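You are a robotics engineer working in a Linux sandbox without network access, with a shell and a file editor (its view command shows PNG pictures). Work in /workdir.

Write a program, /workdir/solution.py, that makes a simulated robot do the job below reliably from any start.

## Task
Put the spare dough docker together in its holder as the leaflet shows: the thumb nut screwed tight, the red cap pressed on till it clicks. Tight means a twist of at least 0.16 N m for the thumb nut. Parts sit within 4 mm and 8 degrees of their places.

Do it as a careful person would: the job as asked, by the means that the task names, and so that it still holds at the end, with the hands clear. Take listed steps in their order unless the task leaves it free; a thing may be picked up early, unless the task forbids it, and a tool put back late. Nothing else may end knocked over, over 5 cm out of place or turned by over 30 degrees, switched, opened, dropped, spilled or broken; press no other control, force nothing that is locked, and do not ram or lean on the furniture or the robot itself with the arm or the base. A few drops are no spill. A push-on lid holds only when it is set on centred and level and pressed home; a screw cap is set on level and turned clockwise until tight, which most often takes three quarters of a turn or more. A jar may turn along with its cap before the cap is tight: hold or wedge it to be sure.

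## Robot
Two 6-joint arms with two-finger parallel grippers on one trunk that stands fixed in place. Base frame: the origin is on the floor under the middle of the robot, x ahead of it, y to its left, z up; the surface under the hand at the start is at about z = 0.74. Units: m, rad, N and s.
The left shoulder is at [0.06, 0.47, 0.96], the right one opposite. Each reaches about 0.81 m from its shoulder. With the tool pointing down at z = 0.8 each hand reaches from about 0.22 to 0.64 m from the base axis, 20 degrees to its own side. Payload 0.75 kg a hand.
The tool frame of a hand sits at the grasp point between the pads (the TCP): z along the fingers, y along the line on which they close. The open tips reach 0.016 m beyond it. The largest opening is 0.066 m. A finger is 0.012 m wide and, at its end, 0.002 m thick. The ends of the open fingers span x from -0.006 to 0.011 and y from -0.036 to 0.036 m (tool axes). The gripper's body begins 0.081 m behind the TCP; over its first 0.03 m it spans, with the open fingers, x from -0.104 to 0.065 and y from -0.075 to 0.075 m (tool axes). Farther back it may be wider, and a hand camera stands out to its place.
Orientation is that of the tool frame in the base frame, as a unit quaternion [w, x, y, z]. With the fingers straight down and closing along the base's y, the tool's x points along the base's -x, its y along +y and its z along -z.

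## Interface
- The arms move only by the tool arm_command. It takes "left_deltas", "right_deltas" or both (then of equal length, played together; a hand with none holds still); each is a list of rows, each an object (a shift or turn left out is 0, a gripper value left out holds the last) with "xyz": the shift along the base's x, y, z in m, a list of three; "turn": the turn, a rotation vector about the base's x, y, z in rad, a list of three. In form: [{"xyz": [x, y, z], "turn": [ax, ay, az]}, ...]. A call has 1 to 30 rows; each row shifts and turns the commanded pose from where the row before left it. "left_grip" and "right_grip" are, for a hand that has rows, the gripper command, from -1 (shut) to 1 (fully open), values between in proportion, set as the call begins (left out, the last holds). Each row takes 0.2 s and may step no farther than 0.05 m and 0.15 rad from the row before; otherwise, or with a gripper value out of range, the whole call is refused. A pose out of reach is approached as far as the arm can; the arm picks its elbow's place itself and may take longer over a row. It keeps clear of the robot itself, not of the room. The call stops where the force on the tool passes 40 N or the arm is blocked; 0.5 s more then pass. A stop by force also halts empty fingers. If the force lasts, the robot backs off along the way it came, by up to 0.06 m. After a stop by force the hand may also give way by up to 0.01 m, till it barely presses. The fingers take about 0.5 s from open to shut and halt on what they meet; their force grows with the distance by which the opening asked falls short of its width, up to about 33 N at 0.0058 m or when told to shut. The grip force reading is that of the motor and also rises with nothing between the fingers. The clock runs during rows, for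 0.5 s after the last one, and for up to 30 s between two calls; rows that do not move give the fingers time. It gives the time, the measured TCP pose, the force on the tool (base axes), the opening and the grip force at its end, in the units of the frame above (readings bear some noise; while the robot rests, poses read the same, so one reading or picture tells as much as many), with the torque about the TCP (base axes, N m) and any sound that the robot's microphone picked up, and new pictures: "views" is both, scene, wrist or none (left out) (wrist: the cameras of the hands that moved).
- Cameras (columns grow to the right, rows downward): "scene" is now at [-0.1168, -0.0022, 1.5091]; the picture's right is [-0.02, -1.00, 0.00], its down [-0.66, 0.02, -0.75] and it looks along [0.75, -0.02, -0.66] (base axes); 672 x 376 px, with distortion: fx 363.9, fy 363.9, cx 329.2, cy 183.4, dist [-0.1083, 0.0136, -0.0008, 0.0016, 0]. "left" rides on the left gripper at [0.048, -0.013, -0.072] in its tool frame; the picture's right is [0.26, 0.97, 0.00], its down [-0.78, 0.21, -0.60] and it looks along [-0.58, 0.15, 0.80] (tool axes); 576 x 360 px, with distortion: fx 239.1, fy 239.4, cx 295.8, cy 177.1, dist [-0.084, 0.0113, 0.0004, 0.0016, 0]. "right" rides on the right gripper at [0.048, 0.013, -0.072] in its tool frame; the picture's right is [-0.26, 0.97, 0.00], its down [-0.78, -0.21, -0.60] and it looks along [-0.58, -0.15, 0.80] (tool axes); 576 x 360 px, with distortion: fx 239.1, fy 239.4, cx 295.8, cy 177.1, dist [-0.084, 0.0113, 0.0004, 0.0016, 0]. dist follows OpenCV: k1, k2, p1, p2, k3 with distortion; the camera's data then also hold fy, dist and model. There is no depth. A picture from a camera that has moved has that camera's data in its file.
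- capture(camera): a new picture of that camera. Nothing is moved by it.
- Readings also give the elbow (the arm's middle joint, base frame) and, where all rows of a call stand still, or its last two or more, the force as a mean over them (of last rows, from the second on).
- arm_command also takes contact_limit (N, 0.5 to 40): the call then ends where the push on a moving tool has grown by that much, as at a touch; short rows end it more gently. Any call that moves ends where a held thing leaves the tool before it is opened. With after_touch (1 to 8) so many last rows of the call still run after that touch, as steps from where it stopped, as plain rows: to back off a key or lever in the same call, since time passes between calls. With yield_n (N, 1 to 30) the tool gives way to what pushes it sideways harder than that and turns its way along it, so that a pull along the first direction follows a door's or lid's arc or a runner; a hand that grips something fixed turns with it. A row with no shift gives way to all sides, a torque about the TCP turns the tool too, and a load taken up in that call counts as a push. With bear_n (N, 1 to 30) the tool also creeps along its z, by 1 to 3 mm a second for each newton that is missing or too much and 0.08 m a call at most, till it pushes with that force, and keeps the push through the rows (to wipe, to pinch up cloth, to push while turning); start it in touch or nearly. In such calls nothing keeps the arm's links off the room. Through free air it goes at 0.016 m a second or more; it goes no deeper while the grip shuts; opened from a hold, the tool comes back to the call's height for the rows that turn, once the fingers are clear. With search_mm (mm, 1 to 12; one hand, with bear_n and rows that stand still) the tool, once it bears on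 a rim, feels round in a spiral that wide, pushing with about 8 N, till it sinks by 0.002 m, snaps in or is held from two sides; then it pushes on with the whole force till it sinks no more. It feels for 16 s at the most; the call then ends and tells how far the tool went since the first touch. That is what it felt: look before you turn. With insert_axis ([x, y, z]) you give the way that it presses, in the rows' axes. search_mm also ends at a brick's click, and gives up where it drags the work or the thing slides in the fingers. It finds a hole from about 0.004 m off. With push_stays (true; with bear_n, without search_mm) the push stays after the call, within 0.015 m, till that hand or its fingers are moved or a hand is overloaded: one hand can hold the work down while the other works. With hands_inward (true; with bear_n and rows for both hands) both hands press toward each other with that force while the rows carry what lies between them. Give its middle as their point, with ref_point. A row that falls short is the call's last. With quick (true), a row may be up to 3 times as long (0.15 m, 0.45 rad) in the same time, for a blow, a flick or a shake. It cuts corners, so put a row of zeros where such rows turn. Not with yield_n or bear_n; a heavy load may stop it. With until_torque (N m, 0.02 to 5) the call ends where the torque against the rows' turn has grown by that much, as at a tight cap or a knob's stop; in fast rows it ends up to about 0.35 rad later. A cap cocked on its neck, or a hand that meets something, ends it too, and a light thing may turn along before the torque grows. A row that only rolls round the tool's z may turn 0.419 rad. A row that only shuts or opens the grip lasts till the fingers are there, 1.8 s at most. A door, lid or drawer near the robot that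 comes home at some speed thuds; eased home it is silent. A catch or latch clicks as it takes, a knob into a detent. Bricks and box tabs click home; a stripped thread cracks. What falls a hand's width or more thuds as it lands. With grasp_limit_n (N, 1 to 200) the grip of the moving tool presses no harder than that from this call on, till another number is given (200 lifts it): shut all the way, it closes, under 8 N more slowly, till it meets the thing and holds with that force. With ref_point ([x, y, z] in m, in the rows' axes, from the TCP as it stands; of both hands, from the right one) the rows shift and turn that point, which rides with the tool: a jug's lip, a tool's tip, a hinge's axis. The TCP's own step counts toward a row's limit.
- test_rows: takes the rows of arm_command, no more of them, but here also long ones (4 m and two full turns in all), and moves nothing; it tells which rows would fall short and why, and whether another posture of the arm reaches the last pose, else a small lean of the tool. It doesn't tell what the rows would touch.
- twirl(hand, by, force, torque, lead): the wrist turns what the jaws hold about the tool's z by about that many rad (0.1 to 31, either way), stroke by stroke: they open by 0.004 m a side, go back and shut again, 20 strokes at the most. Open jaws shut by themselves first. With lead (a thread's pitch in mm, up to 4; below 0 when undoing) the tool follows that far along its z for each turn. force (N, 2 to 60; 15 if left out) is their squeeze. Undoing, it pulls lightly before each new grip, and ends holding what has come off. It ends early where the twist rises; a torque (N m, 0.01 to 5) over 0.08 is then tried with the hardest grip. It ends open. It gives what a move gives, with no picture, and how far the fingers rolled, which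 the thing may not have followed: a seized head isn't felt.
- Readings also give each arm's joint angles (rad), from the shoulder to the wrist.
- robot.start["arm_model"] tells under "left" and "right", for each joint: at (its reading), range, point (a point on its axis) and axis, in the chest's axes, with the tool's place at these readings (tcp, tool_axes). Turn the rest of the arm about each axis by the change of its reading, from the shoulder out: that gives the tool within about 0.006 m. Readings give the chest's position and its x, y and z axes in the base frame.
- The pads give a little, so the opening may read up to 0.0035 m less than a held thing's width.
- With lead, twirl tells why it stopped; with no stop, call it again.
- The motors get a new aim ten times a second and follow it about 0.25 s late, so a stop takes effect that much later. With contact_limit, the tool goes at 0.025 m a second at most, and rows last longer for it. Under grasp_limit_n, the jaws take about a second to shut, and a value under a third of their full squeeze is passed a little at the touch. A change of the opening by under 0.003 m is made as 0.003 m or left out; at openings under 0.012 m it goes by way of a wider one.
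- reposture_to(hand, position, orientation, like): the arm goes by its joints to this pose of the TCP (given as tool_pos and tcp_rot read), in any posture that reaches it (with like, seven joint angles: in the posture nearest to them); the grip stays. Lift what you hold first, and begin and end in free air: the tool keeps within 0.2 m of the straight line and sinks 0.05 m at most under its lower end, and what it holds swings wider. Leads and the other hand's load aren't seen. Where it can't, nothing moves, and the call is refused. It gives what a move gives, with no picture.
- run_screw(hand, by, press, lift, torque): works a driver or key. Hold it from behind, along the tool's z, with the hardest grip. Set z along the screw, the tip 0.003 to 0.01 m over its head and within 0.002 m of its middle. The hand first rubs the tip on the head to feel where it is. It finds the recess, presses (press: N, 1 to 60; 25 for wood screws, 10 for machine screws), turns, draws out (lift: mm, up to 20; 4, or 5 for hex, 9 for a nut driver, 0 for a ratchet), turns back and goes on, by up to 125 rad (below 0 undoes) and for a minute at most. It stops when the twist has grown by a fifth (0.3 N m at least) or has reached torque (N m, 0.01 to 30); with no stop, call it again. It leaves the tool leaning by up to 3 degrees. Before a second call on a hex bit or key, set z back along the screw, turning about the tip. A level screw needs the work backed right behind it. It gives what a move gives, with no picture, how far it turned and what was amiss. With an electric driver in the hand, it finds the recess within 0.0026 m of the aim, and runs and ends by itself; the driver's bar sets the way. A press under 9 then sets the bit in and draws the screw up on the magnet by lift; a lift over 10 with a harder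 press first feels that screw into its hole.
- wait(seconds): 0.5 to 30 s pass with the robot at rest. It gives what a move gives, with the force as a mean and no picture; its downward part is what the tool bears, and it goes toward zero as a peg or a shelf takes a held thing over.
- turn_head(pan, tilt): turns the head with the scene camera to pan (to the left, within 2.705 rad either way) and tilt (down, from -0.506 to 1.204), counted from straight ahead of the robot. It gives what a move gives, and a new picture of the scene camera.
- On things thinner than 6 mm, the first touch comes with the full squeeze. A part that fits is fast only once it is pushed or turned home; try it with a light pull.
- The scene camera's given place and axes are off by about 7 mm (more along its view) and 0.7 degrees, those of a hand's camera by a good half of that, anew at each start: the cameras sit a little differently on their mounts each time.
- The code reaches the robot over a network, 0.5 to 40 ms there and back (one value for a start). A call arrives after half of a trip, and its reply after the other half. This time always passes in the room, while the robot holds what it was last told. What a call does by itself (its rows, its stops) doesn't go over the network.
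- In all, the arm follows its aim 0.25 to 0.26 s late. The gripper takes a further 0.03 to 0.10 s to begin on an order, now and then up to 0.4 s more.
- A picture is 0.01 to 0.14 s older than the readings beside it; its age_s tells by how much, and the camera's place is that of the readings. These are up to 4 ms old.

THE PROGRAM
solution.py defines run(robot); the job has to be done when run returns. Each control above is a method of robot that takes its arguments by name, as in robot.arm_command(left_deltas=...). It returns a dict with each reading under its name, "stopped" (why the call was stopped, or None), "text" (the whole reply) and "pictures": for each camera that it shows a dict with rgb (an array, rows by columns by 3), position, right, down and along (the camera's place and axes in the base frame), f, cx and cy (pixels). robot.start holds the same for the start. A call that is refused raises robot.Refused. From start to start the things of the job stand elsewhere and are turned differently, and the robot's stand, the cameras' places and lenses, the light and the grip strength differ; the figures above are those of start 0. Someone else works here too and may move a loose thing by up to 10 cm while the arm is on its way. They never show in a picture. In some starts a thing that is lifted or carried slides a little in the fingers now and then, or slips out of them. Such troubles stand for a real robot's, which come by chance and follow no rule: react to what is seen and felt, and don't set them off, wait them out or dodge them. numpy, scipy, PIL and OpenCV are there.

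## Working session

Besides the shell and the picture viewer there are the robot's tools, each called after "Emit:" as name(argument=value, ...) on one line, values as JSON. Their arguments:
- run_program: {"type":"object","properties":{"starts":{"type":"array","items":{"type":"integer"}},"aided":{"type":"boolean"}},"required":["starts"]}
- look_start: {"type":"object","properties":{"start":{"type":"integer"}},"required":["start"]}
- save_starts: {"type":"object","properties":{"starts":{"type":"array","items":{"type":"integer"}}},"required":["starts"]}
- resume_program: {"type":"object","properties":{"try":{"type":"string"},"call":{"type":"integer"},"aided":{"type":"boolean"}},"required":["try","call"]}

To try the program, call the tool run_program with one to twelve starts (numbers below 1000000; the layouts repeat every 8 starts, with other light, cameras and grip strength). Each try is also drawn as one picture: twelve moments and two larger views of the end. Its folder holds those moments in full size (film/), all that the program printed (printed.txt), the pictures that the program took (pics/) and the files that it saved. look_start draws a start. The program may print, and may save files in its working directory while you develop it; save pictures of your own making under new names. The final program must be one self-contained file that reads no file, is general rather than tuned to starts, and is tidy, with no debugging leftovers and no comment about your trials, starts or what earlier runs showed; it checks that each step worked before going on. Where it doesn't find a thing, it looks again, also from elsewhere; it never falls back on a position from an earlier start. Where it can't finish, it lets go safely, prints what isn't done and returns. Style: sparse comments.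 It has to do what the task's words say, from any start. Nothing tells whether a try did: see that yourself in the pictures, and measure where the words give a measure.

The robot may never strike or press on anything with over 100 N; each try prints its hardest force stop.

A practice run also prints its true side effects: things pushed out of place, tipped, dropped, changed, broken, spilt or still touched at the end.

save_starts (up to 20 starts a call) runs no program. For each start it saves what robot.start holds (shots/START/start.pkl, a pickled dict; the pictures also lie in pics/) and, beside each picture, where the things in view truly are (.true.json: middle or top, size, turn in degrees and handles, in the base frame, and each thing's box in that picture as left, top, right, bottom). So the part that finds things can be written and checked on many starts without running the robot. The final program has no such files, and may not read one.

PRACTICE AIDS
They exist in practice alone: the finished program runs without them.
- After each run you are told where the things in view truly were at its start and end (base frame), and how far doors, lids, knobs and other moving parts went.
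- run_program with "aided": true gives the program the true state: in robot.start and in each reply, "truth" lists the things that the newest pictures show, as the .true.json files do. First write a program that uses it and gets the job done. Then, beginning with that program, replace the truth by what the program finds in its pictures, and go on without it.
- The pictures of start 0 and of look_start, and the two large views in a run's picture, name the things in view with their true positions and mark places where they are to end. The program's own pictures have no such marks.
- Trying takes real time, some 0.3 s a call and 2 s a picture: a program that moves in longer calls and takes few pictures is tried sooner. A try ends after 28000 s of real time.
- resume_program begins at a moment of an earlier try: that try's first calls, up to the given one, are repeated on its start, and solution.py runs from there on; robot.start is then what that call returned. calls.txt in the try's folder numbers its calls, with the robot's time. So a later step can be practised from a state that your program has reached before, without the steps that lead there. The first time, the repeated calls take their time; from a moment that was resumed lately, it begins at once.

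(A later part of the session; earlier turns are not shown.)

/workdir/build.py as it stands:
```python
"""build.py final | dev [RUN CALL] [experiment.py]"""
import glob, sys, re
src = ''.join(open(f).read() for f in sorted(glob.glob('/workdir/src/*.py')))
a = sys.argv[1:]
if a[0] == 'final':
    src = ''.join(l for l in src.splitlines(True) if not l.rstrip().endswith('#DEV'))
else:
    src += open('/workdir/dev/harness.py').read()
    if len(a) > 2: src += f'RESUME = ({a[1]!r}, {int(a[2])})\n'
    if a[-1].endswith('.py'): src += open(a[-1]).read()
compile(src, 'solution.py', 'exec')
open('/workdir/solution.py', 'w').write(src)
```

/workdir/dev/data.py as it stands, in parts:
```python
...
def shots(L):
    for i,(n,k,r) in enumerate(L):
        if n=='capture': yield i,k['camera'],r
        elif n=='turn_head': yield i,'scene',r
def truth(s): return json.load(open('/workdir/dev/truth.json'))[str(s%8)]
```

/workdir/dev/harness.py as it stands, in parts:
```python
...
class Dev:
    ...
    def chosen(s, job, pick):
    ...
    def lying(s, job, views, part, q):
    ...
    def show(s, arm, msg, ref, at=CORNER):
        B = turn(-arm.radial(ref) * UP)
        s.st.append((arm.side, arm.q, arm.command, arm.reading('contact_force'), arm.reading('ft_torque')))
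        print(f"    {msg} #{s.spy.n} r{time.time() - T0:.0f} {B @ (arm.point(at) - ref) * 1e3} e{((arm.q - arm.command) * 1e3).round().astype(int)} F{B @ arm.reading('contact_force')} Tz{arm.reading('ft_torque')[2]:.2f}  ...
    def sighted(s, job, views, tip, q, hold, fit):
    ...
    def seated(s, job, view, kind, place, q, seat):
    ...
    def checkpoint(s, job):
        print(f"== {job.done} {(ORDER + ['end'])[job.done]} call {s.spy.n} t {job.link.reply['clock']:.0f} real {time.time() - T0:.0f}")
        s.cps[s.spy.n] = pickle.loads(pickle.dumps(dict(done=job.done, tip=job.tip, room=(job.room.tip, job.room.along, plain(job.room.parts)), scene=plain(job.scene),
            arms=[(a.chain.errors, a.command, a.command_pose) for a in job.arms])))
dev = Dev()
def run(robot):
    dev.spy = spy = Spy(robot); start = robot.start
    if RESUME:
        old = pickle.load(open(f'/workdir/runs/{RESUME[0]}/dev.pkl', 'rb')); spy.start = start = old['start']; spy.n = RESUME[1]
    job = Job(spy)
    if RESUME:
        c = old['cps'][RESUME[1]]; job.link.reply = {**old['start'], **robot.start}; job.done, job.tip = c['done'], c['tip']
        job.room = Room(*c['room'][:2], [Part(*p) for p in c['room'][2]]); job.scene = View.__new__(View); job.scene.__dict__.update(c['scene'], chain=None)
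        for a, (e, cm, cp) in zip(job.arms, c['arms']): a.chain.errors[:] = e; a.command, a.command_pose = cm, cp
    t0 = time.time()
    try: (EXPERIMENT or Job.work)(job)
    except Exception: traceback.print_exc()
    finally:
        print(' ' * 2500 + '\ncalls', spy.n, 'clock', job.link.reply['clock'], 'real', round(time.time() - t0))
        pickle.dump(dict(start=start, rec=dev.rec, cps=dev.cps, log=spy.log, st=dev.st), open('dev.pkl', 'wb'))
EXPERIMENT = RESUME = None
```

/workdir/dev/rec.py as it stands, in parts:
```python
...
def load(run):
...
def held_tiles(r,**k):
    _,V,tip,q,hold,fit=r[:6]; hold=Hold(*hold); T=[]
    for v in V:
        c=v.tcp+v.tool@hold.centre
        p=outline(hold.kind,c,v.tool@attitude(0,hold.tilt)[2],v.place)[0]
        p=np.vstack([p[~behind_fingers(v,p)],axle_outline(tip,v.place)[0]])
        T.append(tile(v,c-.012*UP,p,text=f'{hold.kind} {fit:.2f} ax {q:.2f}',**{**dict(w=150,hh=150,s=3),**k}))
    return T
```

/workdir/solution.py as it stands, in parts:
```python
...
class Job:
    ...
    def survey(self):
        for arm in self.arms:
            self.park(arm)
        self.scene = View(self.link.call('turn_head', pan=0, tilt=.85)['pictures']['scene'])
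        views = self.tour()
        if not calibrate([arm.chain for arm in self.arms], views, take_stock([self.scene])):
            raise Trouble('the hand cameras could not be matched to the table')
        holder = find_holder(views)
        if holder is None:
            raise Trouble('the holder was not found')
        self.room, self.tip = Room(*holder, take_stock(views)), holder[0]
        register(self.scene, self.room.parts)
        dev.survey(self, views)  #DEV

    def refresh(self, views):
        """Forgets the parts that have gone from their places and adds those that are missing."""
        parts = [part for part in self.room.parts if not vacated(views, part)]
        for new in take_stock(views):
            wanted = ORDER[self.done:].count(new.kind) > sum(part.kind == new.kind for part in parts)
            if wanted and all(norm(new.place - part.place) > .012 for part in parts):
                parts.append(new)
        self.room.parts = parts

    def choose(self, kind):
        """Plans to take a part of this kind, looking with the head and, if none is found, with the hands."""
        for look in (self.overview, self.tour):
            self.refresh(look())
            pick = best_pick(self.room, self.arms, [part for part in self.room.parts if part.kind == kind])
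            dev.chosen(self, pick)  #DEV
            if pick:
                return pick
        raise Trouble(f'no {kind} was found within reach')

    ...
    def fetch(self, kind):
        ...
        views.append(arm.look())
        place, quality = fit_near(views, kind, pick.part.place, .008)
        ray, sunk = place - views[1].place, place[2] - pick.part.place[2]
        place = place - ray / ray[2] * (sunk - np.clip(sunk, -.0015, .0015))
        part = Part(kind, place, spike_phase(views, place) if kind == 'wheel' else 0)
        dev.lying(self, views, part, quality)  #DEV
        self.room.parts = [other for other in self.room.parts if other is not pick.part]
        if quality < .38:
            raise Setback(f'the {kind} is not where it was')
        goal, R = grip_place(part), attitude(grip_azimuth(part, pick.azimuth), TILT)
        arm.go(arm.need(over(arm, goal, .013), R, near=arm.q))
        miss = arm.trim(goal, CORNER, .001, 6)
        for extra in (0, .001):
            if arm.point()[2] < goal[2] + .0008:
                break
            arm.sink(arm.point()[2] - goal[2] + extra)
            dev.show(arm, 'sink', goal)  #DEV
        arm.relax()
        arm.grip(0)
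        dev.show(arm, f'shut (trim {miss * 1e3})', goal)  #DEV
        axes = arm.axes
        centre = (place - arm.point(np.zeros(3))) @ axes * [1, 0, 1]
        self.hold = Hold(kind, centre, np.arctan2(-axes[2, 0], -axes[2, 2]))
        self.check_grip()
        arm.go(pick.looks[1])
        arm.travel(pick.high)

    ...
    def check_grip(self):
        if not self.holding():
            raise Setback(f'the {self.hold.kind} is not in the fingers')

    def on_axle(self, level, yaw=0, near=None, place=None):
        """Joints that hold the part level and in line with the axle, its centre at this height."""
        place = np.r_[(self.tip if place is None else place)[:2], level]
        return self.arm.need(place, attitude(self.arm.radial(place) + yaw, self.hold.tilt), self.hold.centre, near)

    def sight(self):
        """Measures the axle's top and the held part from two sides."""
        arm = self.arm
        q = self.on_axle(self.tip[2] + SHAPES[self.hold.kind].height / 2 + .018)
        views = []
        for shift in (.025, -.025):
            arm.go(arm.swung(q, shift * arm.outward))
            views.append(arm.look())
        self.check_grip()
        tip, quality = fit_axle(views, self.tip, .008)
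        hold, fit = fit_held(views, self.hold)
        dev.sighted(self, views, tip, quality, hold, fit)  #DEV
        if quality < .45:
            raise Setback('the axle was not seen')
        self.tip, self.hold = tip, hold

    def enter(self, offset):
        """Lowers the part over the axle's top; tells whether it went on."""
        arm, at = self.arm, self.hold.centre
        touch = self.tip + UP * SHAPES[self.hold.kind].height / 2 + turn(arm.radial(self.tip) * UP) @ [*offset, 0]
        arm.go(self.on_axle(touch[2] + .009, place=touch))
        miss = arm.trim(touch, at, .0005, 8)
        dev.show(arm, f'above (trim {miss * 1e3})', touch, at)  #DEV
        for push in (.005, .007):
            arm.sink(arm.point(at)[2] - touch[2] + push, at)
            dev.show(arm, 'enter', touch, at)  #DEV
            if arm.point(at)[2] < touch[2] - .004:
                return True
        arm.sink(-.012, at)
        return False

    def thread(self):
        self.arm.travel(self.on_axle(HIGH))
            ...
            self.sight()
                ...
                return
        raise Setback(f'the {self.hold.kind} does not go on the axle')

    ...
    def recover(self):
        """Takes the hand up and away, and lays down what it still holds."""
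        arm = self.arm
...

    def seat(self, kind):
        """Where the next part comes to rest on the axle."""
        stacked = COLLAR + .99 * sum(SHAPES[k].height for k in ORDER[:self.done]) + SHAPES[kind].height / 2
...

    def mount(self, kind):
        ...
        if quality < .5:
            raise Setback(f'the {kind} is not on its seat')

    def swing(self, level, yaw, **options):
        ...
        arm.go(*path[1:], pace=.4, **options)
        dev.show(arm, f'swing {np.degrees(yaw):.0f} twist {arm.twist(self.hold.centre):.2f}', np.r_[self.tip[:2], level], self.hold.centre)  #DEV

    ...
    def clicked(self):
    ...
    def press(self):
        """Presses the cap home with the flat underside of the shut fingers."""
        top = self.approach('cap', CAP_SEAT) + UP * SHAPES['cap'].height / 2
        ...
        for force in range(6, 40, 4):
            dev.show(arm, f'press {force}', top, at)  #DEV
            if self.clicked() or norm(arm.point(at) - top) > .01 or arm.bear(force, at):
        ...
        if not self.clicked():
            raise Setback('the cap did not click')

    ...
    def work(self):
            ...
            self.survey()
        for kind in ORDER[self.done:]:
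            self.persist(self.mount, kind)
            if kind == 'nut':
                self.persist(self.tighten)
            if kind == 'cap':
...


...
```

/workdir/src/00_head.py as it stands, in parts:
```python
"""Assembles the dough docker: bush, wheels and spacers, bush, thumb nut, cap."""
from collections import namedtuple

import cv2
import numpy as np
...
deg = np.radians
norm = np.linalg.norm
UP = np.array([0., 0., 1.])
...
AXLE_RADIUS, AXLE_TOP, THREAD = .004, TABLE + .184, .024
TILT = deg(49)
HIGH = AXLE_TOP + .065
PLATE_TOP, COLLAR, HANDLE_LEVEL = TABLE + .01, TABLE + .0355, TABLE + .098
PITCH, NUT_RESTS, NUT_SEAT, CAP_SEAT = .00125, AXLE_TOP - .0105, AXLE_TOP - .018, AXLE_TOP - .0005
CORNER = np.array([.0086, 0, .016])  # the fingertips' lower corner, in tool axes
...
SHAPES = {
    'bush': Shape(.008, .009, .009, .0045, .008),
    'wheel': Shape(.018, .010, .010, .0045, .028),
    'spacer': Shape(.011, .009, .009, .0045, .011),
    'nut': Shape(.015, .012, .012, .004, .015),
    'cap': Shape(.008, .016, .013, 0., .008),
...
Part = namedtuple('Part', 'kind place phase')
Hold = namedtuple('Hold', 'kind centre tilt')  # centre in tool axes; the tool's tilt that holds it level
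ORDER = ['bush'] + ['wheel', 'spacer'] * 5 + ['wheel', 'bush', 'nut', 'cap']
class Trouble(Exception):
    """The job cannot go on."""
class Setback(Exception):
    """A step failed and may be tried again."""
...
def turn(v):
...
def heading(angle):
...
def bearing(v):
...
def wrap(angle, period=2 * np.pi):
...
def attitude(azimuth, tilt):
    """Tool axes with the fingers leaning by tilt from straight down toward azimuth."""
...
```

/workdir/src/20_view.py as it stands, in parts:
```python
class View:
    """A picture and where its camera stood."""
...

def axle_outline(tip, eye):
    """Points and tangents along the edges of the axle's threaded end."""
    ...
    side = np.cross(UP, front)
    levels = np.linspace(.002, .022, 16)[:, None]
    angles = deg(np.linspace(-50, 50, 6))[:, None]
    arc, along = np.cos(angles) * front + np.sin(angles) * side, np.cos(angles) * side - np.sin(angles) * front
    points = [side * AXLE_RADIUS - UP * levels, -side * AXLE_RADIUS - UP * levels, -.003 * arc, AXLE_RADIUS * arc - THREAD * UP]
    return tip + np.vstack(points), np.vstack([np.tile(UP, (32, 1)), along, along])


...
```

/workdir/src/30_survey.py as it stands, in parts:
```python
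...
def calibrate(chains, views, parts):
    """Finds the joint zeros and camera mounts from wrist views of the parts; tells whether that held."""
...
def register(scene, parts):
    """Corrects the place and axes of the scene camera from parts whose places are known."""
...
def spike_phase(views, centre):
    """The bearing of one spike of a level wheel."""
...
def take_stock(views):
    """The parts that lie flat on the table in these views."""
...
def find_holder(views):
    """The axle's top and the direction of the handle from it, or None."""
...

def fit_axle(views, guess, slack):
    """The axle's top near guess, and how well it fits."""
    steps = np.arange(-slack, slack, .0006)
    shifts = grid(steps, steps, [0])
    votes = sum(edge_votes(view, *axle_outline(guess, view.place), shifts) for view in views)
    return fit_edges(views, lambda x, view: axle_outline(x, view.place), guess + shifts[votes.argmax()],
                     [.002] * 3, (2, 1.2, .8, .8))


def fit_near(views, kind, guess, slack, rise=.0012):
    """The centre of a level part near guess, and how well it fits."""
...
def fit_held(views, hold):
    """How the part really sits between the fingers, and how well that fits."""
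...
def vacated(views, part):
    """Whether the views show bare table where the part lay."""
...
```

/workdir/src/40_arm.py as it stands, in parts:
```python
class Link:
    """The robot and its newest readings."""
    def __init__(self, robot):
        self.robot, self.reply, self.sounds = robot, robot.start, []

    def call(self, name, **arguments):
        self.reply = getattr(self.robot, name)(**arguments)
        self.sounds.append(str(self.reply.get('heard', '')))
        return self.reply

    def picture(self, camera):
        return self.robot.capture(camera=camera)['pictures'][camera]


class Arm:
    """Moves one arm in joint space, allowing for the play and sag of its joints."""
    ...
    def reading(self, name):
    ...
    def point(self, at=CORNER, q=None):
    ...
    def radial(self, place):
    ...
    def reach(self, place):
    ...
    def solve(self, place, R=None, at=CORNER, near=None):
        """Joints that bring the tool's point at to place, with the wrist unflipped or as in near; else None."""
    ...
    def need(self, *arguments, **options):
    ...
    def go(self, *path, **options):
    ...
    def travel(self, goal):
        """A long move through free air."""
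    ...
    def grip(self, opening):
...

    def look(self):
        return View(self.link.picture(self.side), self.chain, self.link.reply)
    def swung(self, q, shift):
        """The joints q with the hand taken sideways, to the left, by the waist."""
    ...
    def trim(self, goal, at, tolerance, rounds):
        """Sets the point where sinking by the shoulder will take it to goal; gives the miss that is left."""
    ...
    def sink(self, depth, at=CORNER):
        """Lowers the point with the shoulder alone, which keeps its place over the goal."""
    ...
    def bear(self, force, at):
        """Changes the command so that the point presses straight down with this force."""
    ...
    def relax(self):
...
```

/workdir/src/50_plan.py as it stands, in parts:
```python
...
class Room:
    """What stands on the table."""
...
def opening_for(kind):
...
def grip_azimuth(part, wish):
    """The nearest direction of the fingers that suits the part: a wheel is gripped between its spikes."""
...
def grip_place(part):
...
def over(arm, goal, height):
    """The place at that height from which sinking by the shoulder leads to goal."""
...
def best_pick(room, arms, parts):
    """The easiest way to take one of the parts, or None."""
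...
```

View /tmp/m.png

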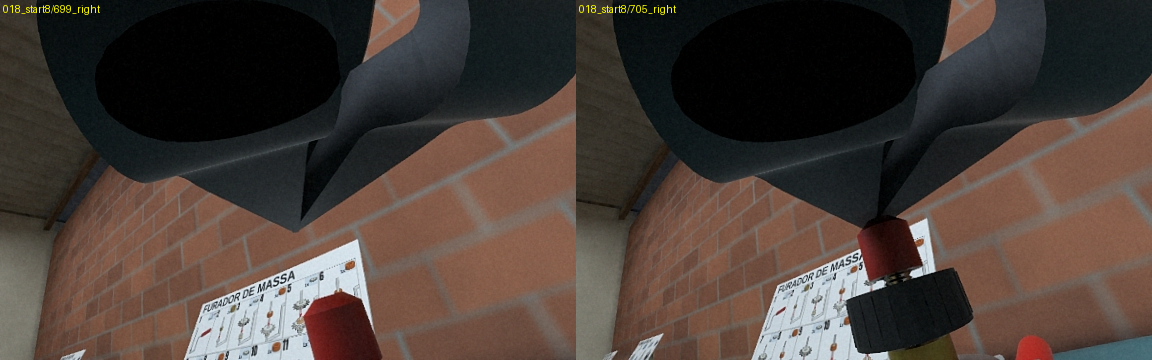

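```bash
cd /workdir && cat > src/60_job.py <<'EOF'


class Job:
    # Where the left hand looks at the table from (x, y, z, azimuth, tilt); the right hand mirrors it.
    TOUR = [(.30, .30, .99, 0, 15), (.30, .08, .99, 0, 15), (.45, .14, .99, 0, 20), (.50, .40, .99, -80, 20),
            (.46, .16, 1., -60, 25), (.38, .02, 1., -50, 30), (.36, .22, 1.08, -30, 5)]

    def __init__(self, robot):
        self.link = Link(robot)
        self.arms = [Arm(self.link, side) for side in ('left', 'right')]
        self.arm = self.arms[0]
        self.done = self.tours = 0
        self.room = self.tip = self.scene = self.hold = self.pick = None
        self.unchecked = False  # whether the part in hand may have got onto the axle unseen

    def park(self, arm):
        arm.travel(arm.need(np.array([.42, .4 * arm.outward, HIGH])))

    def tour(self):
        """Pictures of the table from both hands, from slightly other places each time."""
        views, shift = [], .03 * heading(2.4 * self.tours) * (self.tours > 0)
        self.tours += 1
        for arm in self.arms:
            self.arm = arm
            arm.grip(.066)
            for x, y, z, azimuth, tilt in self.TOUR:
                R = attitude(deg(azimuth) * arm.outward, deg(tilt))
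                q = arm.solve((shift + [x, y, z]) * [1, arm.outward, 1], R, np.zeros(3))
                if q is not None:
                    arm.travel(q)
                    views.append(arm.look())
            self.park(arm)
        return views

    def overview(self):
        self.scene.rgb = self.link.picture('scene')['rgb']
        return [self.scene]

    def survey(self):
        for arm in self.arms:
            arm.chain.errors[:] = 0
            self.park(arm)
        self.scene = View(self.link.call('turn_head', pan=0, tilt=.85 + .04 * self.tours)['pictures']['scene'])
        views, rough = self.tour(), take_stock([self.scene])
        if len(rough) < 6 or not calibrate([arm.chain for arm in self.arms], views, rough):
            raise Setback('the hand cameras could not be matched to the table')
        holder = find_holder(views)
        if holder is None:
            raise Setback('the holder was not found')
        self.room, self.tip = Room(*holder, take_stock(views)), holder[0]
        register(self.scene, self.room.parts)
        dev.survey(self, views)  #DEV

    def refresh(self, views):
        """Forgets the parts that have gone from their places and adds those that are missing."""
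        parts = [part for part in self.room.parts if not vacated(views, part)]
        for new in take_stock(views):
            wanted = ORDER[self.done:].count(new.kind) > sum(part.kind == new.kind for part in parts)
            if wanted and all(norm(new.place - part.place) > .012 for part in parts):
                parts.append(new)
        self.room.parts = parts

    def choose(self, kind):
        """Plans to take a part of this kind, looking with the head and, if none is found, with the hands."""
        for look in (self.overview, self.tour):
            self.refresh(look())
            pick = best_pick(self.room, self.arms, [part for part in self.room.parts if part.kind == kind])
            dev.chosen(self, pick)  #DEV
            if pick:
                return pick
        raise Setback(f'no {kind} was found within reach')

    def fetch(self, kind):
        self.pick = pick = self.choose(kind)
        self.arm = arm = pick.arm
        arm.grip(opening_for(kind))
        arm.travel(pick.high)
        arm.travel(pick.looks[0])
        views = [arm.look()]
        arm.go(pick.looks[1])
        views.append(arm.look())
        self.room.parts = [other for other in self.room.parts if other is not pick.part]
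        place, quality = fit_near(views, kind, pick.part.place, .008)
        ray, sunk = place - views[1].place, place[2] - pick.part.place[2]
        place = place - ray / ray[2] * (sunk - np.clip(sunk, -.0015, .0015))
        part = Part(kind, place, spike_phase(views, place) if kind == 'wheel' else 0)
        dev.lying(self, views, part, quality)  #DEV
        if quality < .38:
            raise Setback(f'the {kind} is not where it was')
        self.grasp(part, grip_azimuth(part, pick.azimuth))
        arm.go(pick.looks[1])
        arm.travel(pick.high)

    def grasp(self, part, azimuth):
        arm, goal = self.arm, grip_place(part)
        arm.go(arm.need(over(arm, goal, .013), attitude(azimuth, TILT), near=arm.q))
        miss = arm.trim(goal, CORNER, .001, 6)
        for extra in (0, .001):
            if arm.point()[2] > goal[2] + .0008:
                arm.sink(arm.point()[2] - goal[2] + extra)
                dev.show(arm, 'sink', goal)  #DEV
        arm.relax()
        arm.grip(0)
        dev.show(arm, f'shut (trim {miss * 1e3})', goal)  #DEV
        if not arm.holds(part.kind):
            arm.grip(opening_for(part.kind))
            raise Setback(f'the {part.kind} could not be gripped')
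        axes = arm.axes
        self.hold = Hold(part.kind, (part.place - arm.point(np.zeros(3))) @ axes * [1, 0, 1],
                         np.arctan2(-axes[2, 0], -axes[2, 2]))

    def check_grip(self):
        if not self.arm.holds(self.hold.kind):
            raise Setback(f'the {self.hold.kind} is not in the fingers')

    def on_axle(self, level, yaw=0, near=None, place=None):
        """Joints that hold the part level and in line with the axle, its centre at this height."""
        place = np.r_[(self.tip if place is None else place)[:2], level]
        return self.arm.need(place, attitude(self.arm.radial(place) + yaw, self.hold.tilt), self.hold.centre, near)

    def two_views(self, q):
        views = []
        for shift in (.025, -.025):
            self.arm.go(self.arm.swung(q, shift * self.arm.outward))
            views.append(self.arm.look())
        return views

    def sight(self):
        """Measures the axle's top and the held part."""
        kind = self.hold.kind
        views = self.two_views(self.on_axle(self.tip[2] + SHAPES[kind].height / 2 + .018))
        self.check_grip()
        bare = AXLE_TOP - NUT_SEAT - SHAPES['nut'].height / 2 if kind == 'cap' else THREAD
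        tip, quality = fit_axle(views, self.tip, bare)
        hold, fit = fit_held(views, self.hold)
        dev.sighted(self, views, tip, quality, hold, fit)  #DEV
        if quality < .4:
            raise Setback('the axle was not seen')
        self.tip = tip
        if fit < .3 or abs(hold.tilt - TILT) > deg(25):
            raise Setback(f'the {kind} has slid in the fingers')
        self.hold = hold

    def enter(self, offset):
        """Lowers the part over the axle's top; tells whether it went on."""
        arm, at = self.arm, self.hold.centre
        touch = self.tip + UP * SHAPES[self.hold.kind].height / 2 + turn(arm.radial(self.tip) * UP) @ [*offset, 0]
        arm.go(self.on_axle(touch[2] + .009, place=touch))
        miss = arm.trim(touch, at, .0005, 8)
        dev.show(arm, f'above (trim {miss * 1e3})', touch, at)  #DEV
        for push in (.005, .007):
            arm.sink(arm.point(at)[2] - touch[2] + push, at)
            dev.show(arm, 'enter', touch, at)  #DEV
            if arm.point(at)[2] < touch[2] - .004:
                return True
        arm.sink(-.012, at)
        return False

    def thread(self):
        self.arm.travel(self.on_axle(HIGH))
        self.unchecked = True
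        for offsets in ([(0, 0)] * 2, [(0, 0), (-.0012, 0), (.0012, 0)], [(0, .0012), (0, -.0012), (-.0025, 0)]):
            self.sight()
            if any(self.enter(offset) for offset in offsets):
                return
        raise Setback(f'the {self.hold.kind} does not go on the axle')

    def lower(self, level):
        arm, at = self.arm, self.hold.centre
        level = max(level, AXLE_TOP - .1 / np.cos(self.hold.tilt))  # keeps the gripper's body off the axle
        while (now := arm.point(at)[2]) > level + .003:
            arm.go(*[self.on_axle(z) for z in np.linspace(now, max(level, now - .03), 4)[1:]], step=.008)
            dev.show(arm, 'lower', np.r_[self.tip[:2], level], at)  #DEV
            if arm.point(at)[2] > now - .001:
                break

    def withdraw(self):
        """Opens the fingers and takes them back from the axle; gives a view of it from there."""
        arm, back = self.arm, -heading(self.arm.radial(self.tip))
        arm.grip(.066 if self.hold.kind == 'wheel' else opening_for(self.hold.kind))
        if abs(self.yaw()) > .15:
            self.swing(arm.point(self.hold.centre)[2], 0)
        start, self.hold = arm.point(), None
        arm.go(arm.need(start + .008 * back + .008 * UP), arm.need(start + .05 * back + .03 * UP))
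        view = arm.look()
        arm.go(arm.need(start + .07 * back + .06 * UP))
        arm.travel(arm.need(np.r_[(start + .07 * back)[:2], HIGH]))
        return view

    def seat(self, kind):
        """Where the next part comes to rest on the axle."""
        stacked = COLLAR + .99 * sum(SHAPES[k].height for k in ORDER[:self.done]) + SHAPES[kind].height / 2
        return np.r_[self.tip[:2], {'nut': NUT_RESTS, 'cap': CAP_SEAT}.get(kind, stacked)]

    def locate(self, views, kind, guess, rise=.0012):
        """The centre of a part on the axle near guess, or None."""
        place, quality = fit_near(views, kind, guess, .004, rise)
        dev.seated(self, views, kind, place, quality, guess)  #DEV
        return place if quality > .5 and abs(place[2] - guess[2]) < rise + .002 else None

    def inspect(self, kind, guess, rise=.0012):
        """Looks with the nearer hand for a part on the axle."""
        self.arm = arm = min(self.arms, key=lambda arm: arm.reach(self.tip))
        eye = guess + .03 * UP - .045 * heading(arm.radial(self.tip))
        arm.grip(.066)
        above = arm.need(np.r_[eye[:2], HIGH])
        arm.travel(above)
        arm.travel(arm.need(eye))
        views = self.two_views(arm.need(eye))
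        arm.travel(above)
        return self.locate(views, kind, guess, rise)

    def mount(self, kind):
        if self.unchecked:
            place = self.inspect(kind, self.seat(kind))
            self.unchecked = False
            self.park(self.arm)
            if place is not None:
                return
        self.fetch(kind)
        self.thread()
        self.lower(self.seat(kind)[2] + .002)
        if self.locate([self.withdraw()], kind, self.seat(kind)) is None:
            raise Setback(f'the {kind} is not on its seat')
        self.park(self.arm)
        self.unchecked = False

    def yaw(self):
        return wrap(bearing(self.arm.axes[:, 2]) - self.arm.radial(self.tip))

    def swing(self, level, yaw, **options):
        """Takes the hand round the axle to this yaw; gives the twist that it then feels."""
        arm, path = self.arm, [self.arm.q]
        for angle in np.linspace(self.yaw(), yaw, int(abs(yaw - self.yaw()) / .13) + 2)[1:]:
            path.append(self.on_axle(level, angle, path[-1]))
        arm.go(*path[1:], pace=.4, **options)
        dev.show(arm, f'swing {np.degrees(yaw):.0f} twist {arm.twist(self.hold.centre):.2f}', np.r_[self.tip[:2], level], self.hold.centre)  #DEV
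        return arm.twist(self.hold.centre)

    def screw(self, level):
        """Turns the nut clockwise, stroke by stroke; tells whether it has borne the tightening twist twice."""
        arm, stroke, wide, squeeze, borne = self.arm, deg(55), opening_for('nut'), .0048, 0
        self.swing(level, stroke, opening=wide)
        idle = self.swing(level, 0)
        for _ in range(32):
            self.swing(level + .001, stroke, opening=wide, wait=1)
            # Aiming low keeps the frame down in its holder.
            low = arm.point(self.hold.centre)[2] - .007
            twist = self.swing(low, 0, opening=2 * SHAPES['nut'].radius - squeeze, wait=2) - idle
            self.check_grip()
            borne += twist > 1.5 * TIGHT
            if borne == 2:
                return True
            if TIGHT / 2 < twist <= 1.5 * TIGHT or level == NUT_SEAT and twist <= TIGHT / 2:
                squeeze += .0008
            self.swing(low, -stroke)
            level = max(NUT_SEAT, level - PITCH * stroke / np.pi)
        return False

    def tighten(self):
        place = self.inspect('nut', np.r_[self.tip[:2], (NUT_RESTS + NUT_SEAT) / 2], .006)
        if place is None:
            raise Setback('the nut was not seen on the axle')
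        self.tip = np.r_[place[:2], self.tip[2]]
        self.hold = Hold('nut', CORNER + [-.001, 0, .006] @ attitude(0, TILT), TILT)
        self.arm.go(self.on_axle(place[2] + .03), self.on_axle(place[2]))
        tight = self.screw(place[2])
        if self.locate([self.withdraw()], 'nut', np.r_[self.tip[:2], NUT_SEAT]) is None or not tight:
            raise Setback('the nut is not tight')
        self.park(self.arm)

    def press(self):
        """Presses the cap home with the flat underside of the shut fingers."""
        place = self.inspect('cap', self.seat('cap'), .0024)
        if place is None:
            raise Setback('the cap was not seen on the axle')
        arm, top, tilt = self.arm, place + UP * SHAPES['cap'].height / 2, deg(78.7)
        R, at = attitude(arm.radial(top), tilt), CORNER + [-.014, 0, 0] @ attitude(0, tilt)
        arm.grip(0)
        arm.travel(arm.need(np.r_[top[:2], HIGH], R, at))
        arm.go(arm.need(top + .01 * UP, R, at, arm.q))
        arm.trim(top, at, np.array([.006, .001]), 5)
        dev.show(arm, 'over', top, at)  #DEV
        arm.sink(arm.point(at)[2] - top[2] + .003, at)
        for force in range(8, 42, 4):
            dev.show(arm, f'press {force}', top, at)  #DEV
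            if self.link.clicked or norm(arm.point(at) - top) > .01 or arm.bear(force, at):
                break
        dev.show(arm, 'pressed', top, at)  #DEV
        arm.relax()
        arm.go(arm.need(top + .04 * UP, R, at, arm.q))
        if not self.link.clicked:
            raise Setback('the cap did not click')
        self.park(arm)

    def put_back(self):
        arm, pick = self.arm, self.pick
        arm.travel(pick.high)
        arm.travel(pick.looks[1])
        arm.go(arm.need(grip_place(pick.part) + .003 * UP, attitude(pick.azimuth, TILT), near=arm.q), step=.008)
        arm.grip(opening_for(pick.part.kind))
        self.room.parts.append(pick.part)
        self.hold = None
        arm.go(pick.looks[1])
        arm.travel(pick.high)

    def recover(self):
        """Takes the hand up and away, and lays down what it still holds."""
        arm = self.arm
        if self.hold:
            offset = arm.point(self.hold.centre) - self.tip
            if norm(offset[:2]) < .012 and offset[2] < SHAPES[self.hold.kind].height / 2 - .003:
                self.withdraw()
        start = arm.point()
        for q in (arm.solve(start + .025 * UP, arm.axes, near=arm.q), arm.solve(np.r_[start[:2], HIGH])):
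            if q is not None and arm.point()[2] < HIGH - .02:
                arm.travel(q)
        if self.hold and arm.reading('grip_width') > .004:
            self.put_back()
        self.hold = None
        self.park(arm)

    def persist(self, step, *arguments):
        """Does the step, starting it anew from a safe pose after each setback."""
        reason, failures = None, (Setback, self.link.robot.Refused)
        for attempt in range(6):
            try:
                if attempt:
                    self.recover()
                dev.checkpoint(self)  #DEV
                return step(*arguments)
            except failures as setback:
                print('SETBACK', setback)  #DEV
                reason = setback
        with suppress(*failures):
            self.recover()
        raise Trouble(reason)

    def work(self):
        if self.room is None:  #DEV
            self.persist(self.survey)
        for kind in ORDER[self.done:]:
            self.persist(self.mount, kind)
            if kind in ('nut', 'cap'):
                self.persist(self.tighten if kind == 'nut' else self.press)
            self.done += 1


def run(robot):
    job = Job(robot)
    try:
        job.work()
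    except Trouble as trouble:
        print(f"Stopped: {trouble}. Not done: {', '.join(ORDER[job.done:])}.")
    else:
        print('The docker is together: the nut is tight and the cap has clicked.')
EOF
python3 - <<'EOF'
p='src/00_head.py'; s=open(p).read()
s=s.replace("from collections import namedtuple\n","from collections import namedtuple\nfrom contextlib import suppress\n").replace("TILT = deg(49)","TIGHT = .16\nTILT = deg(49)")
open(p,'w').write(s)
p='src/40_arm.py'; s=open(p).read()
s=s.replace("self.robot, self.reply, self.sounds = robot, robot.start, []","self.robot, self.reply, self.clicked = robot, robot.start, False")
s=s.replace("        self.sounds.append(str(self.reply.get('heard', '')))\n","        self.clicked |= any(sound in str(self.reply.get('heard')) for sound in ('snap', 'click'))\n")
s=s.replace("    def look(self):","    def holds(self, kind):\n        return -.005 < self.reading('grip_width') - 2 * SHAPES[kind].radius < .002\n\n    def look(self):")
open(p,'w').write(s)
p='src/60_job.py'; s=open(p).read()
s=s.replace("""        for kind in ORDER[self.done:]:
            self.persist(self.mount, kind)
""","""        for kind in ORDER[self.done:]:
            self.link.clicked = False
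            self.persist(self.mount, kind)
""")
open(p,'w').write(s)
p='src/20_view.py'; s=open(p).read()
s=s.replace("def axle_outline(tip, eye):","def axle_outline(tip, eye, length):").replace("np.linspace(.002, .022, 16)","np.linspace(.002, length - .002, 16)").replace("AXLE_RADIUS * arc - THREAD * UP","AXLE_RADIUS * arc - length * UP")
open(p,'w').write(s)
p='src/30_survey.py'; s=open(p).read()
s=s.replace("def fit_axle(views, guess, slack):","def fit_axle(views, guess, length):").replace("steps = np.arange(-slack, slack, .0006)","steps = np.arange(-.008, .008, .0006)").replace("axle_outline(guess, view.place)","axle_outline(guess, view.place, length)").replace("axle_outline(x, view.place)","axle_outline(x, view.place, length)")
open(p,'w').write(s)
p='dev/rec.py'; s=open(p).read()
s=s.replace("axle_outline(tip,v.place)","axle_outline(tip,v.place,.012 if hold.kind=='cap' else THREAD)")
open(p,'w').write(s)
p='dev/harness.py'; s=open(p).read()
s=s.replace("        print(f\"== {job.done}","        if job.room is None: return\n        print(f\"== {job.done}").replace("done=job.done, tip","unchecked=job.unchecked, done=job.done, tip").replace("job.done, job.tip = c['done'], c['tip']","job.done, job.tip, job.unchecked, job.tours = c['done'], c['tip'], c.get('unchecked', False), 1")
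s=s.replace("    try: (EXPERIMENT or Job.work)(job)\n    except Exception: traceback.print_exc()","    end = 'DONE'\n    try: (EXPERIMENT or Job.work)(job)\n    except Exception as e: traceback.print_exc(); end = f'FAILED at {job.done}: {e!r}'").replace("'\\ncalls', spy.n,","'\\n' + end, 'calls', spy.n,")
open(p,'w').write(s)
EOF
cat > /tmp/a.py <<'EOF'
import sys; sys.path.insert(0,'/workdir/dev')
from rec import *
for run in ('016_start8','016_start9','018'):
    D=load(run); out=[]
    S=[r for r in D['rec'] if r[0]=='seated']
    for i,r in enumerate(S):
        _,V,kind,place,q,seat=r
        if run!='018':
            nk=ORDER[i+1]; z=COLLAR+.99*sum(SHAPES[k].height for k in ORDER[:i])+SHAPES[kind].height/2
            z2=COLLAR+.99*sum(SHAPES[k].height for k in ORDER[:i+1])+SHAPES[nk].height/2 if nk!='nut' else NUT_RESTS
        else: nk='cap' if kind=='nut' else kind; z=seat[2]; z2=CAP_SEAT
        a=fit_near(V,kind,np.r_[seat[:2],z],.004); b=fit_near(V,nk,np.r_[seat[:2],z2],.004)
        out.append(f'{kind[0]} {a[1]:.2f}({(a[0][2]-z)*1e3:.1f})/{b[1]:.2f}')
    print(run,' '.join(out))
r=[r for r in D['rec'] if r[0]=='sight'][-1]; print(fit_axle(r[1],r[7],.012),r[2])
EOF
python3 /tmp/a.py; python3 build.py dev
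```

```text
016_start8 b 0.70(0.6)/0.45 w 0.78(0.4)/0.31 s 0.84(-0.4)/0.29 w 0.79(-0.2)/0.28 s 0.83(-0.5)/0.32 w 0.76(-0.6)/0.26 s 0.85(-0.1)/0.36 w 0.80(-0.7)/0.23 s 0.85(0.1)/0.26 w 0.72(-0.7)/0.34 s 0.84(-0.2)/0.34 w 0.75(-0.8)/0.25 b 0.88(-0.4)/0.53
016_start9 b 0.81(-0.1)/0.38 w 0.70(-0.2)/0.28 s 0.82(0.6)/0.26 w 0.74(0.6)/0.39 s 0.84(0.4)/0.34 w 0.71(0.1)/0.27 s 0.84(-0.5)/0.22 w 0.75(0.3)/0.23 s 0.85(-0.3)/0.32 w 0.71(0.3)/0.26 s 0.80(-0.4)/0.26 w 0.70(0.4)/0.30 b 0.74(-1.1)/0.23
018 n 0.93(-0.6)/0.52 n 0.70(3.0)/0.37 n 0.95(-0.2)/0.46 c 0.98(-0.1)/0.98 c 0.95(0.0)/0.95
(array([ 0.54, -0.07,  0.92]), np.float64(0.8863636363636364)) [ 0.54 -0.07  0.92]
```

```bash
cd /workdir && sed -i 's/if quality > .5 and abs(place\[2\]/if quality > .58 and abs(place[2]/' src/60_job.py && python3 build.py dev && cp -r src bak/src_$(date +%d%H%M)
```

```text
(no output)
```

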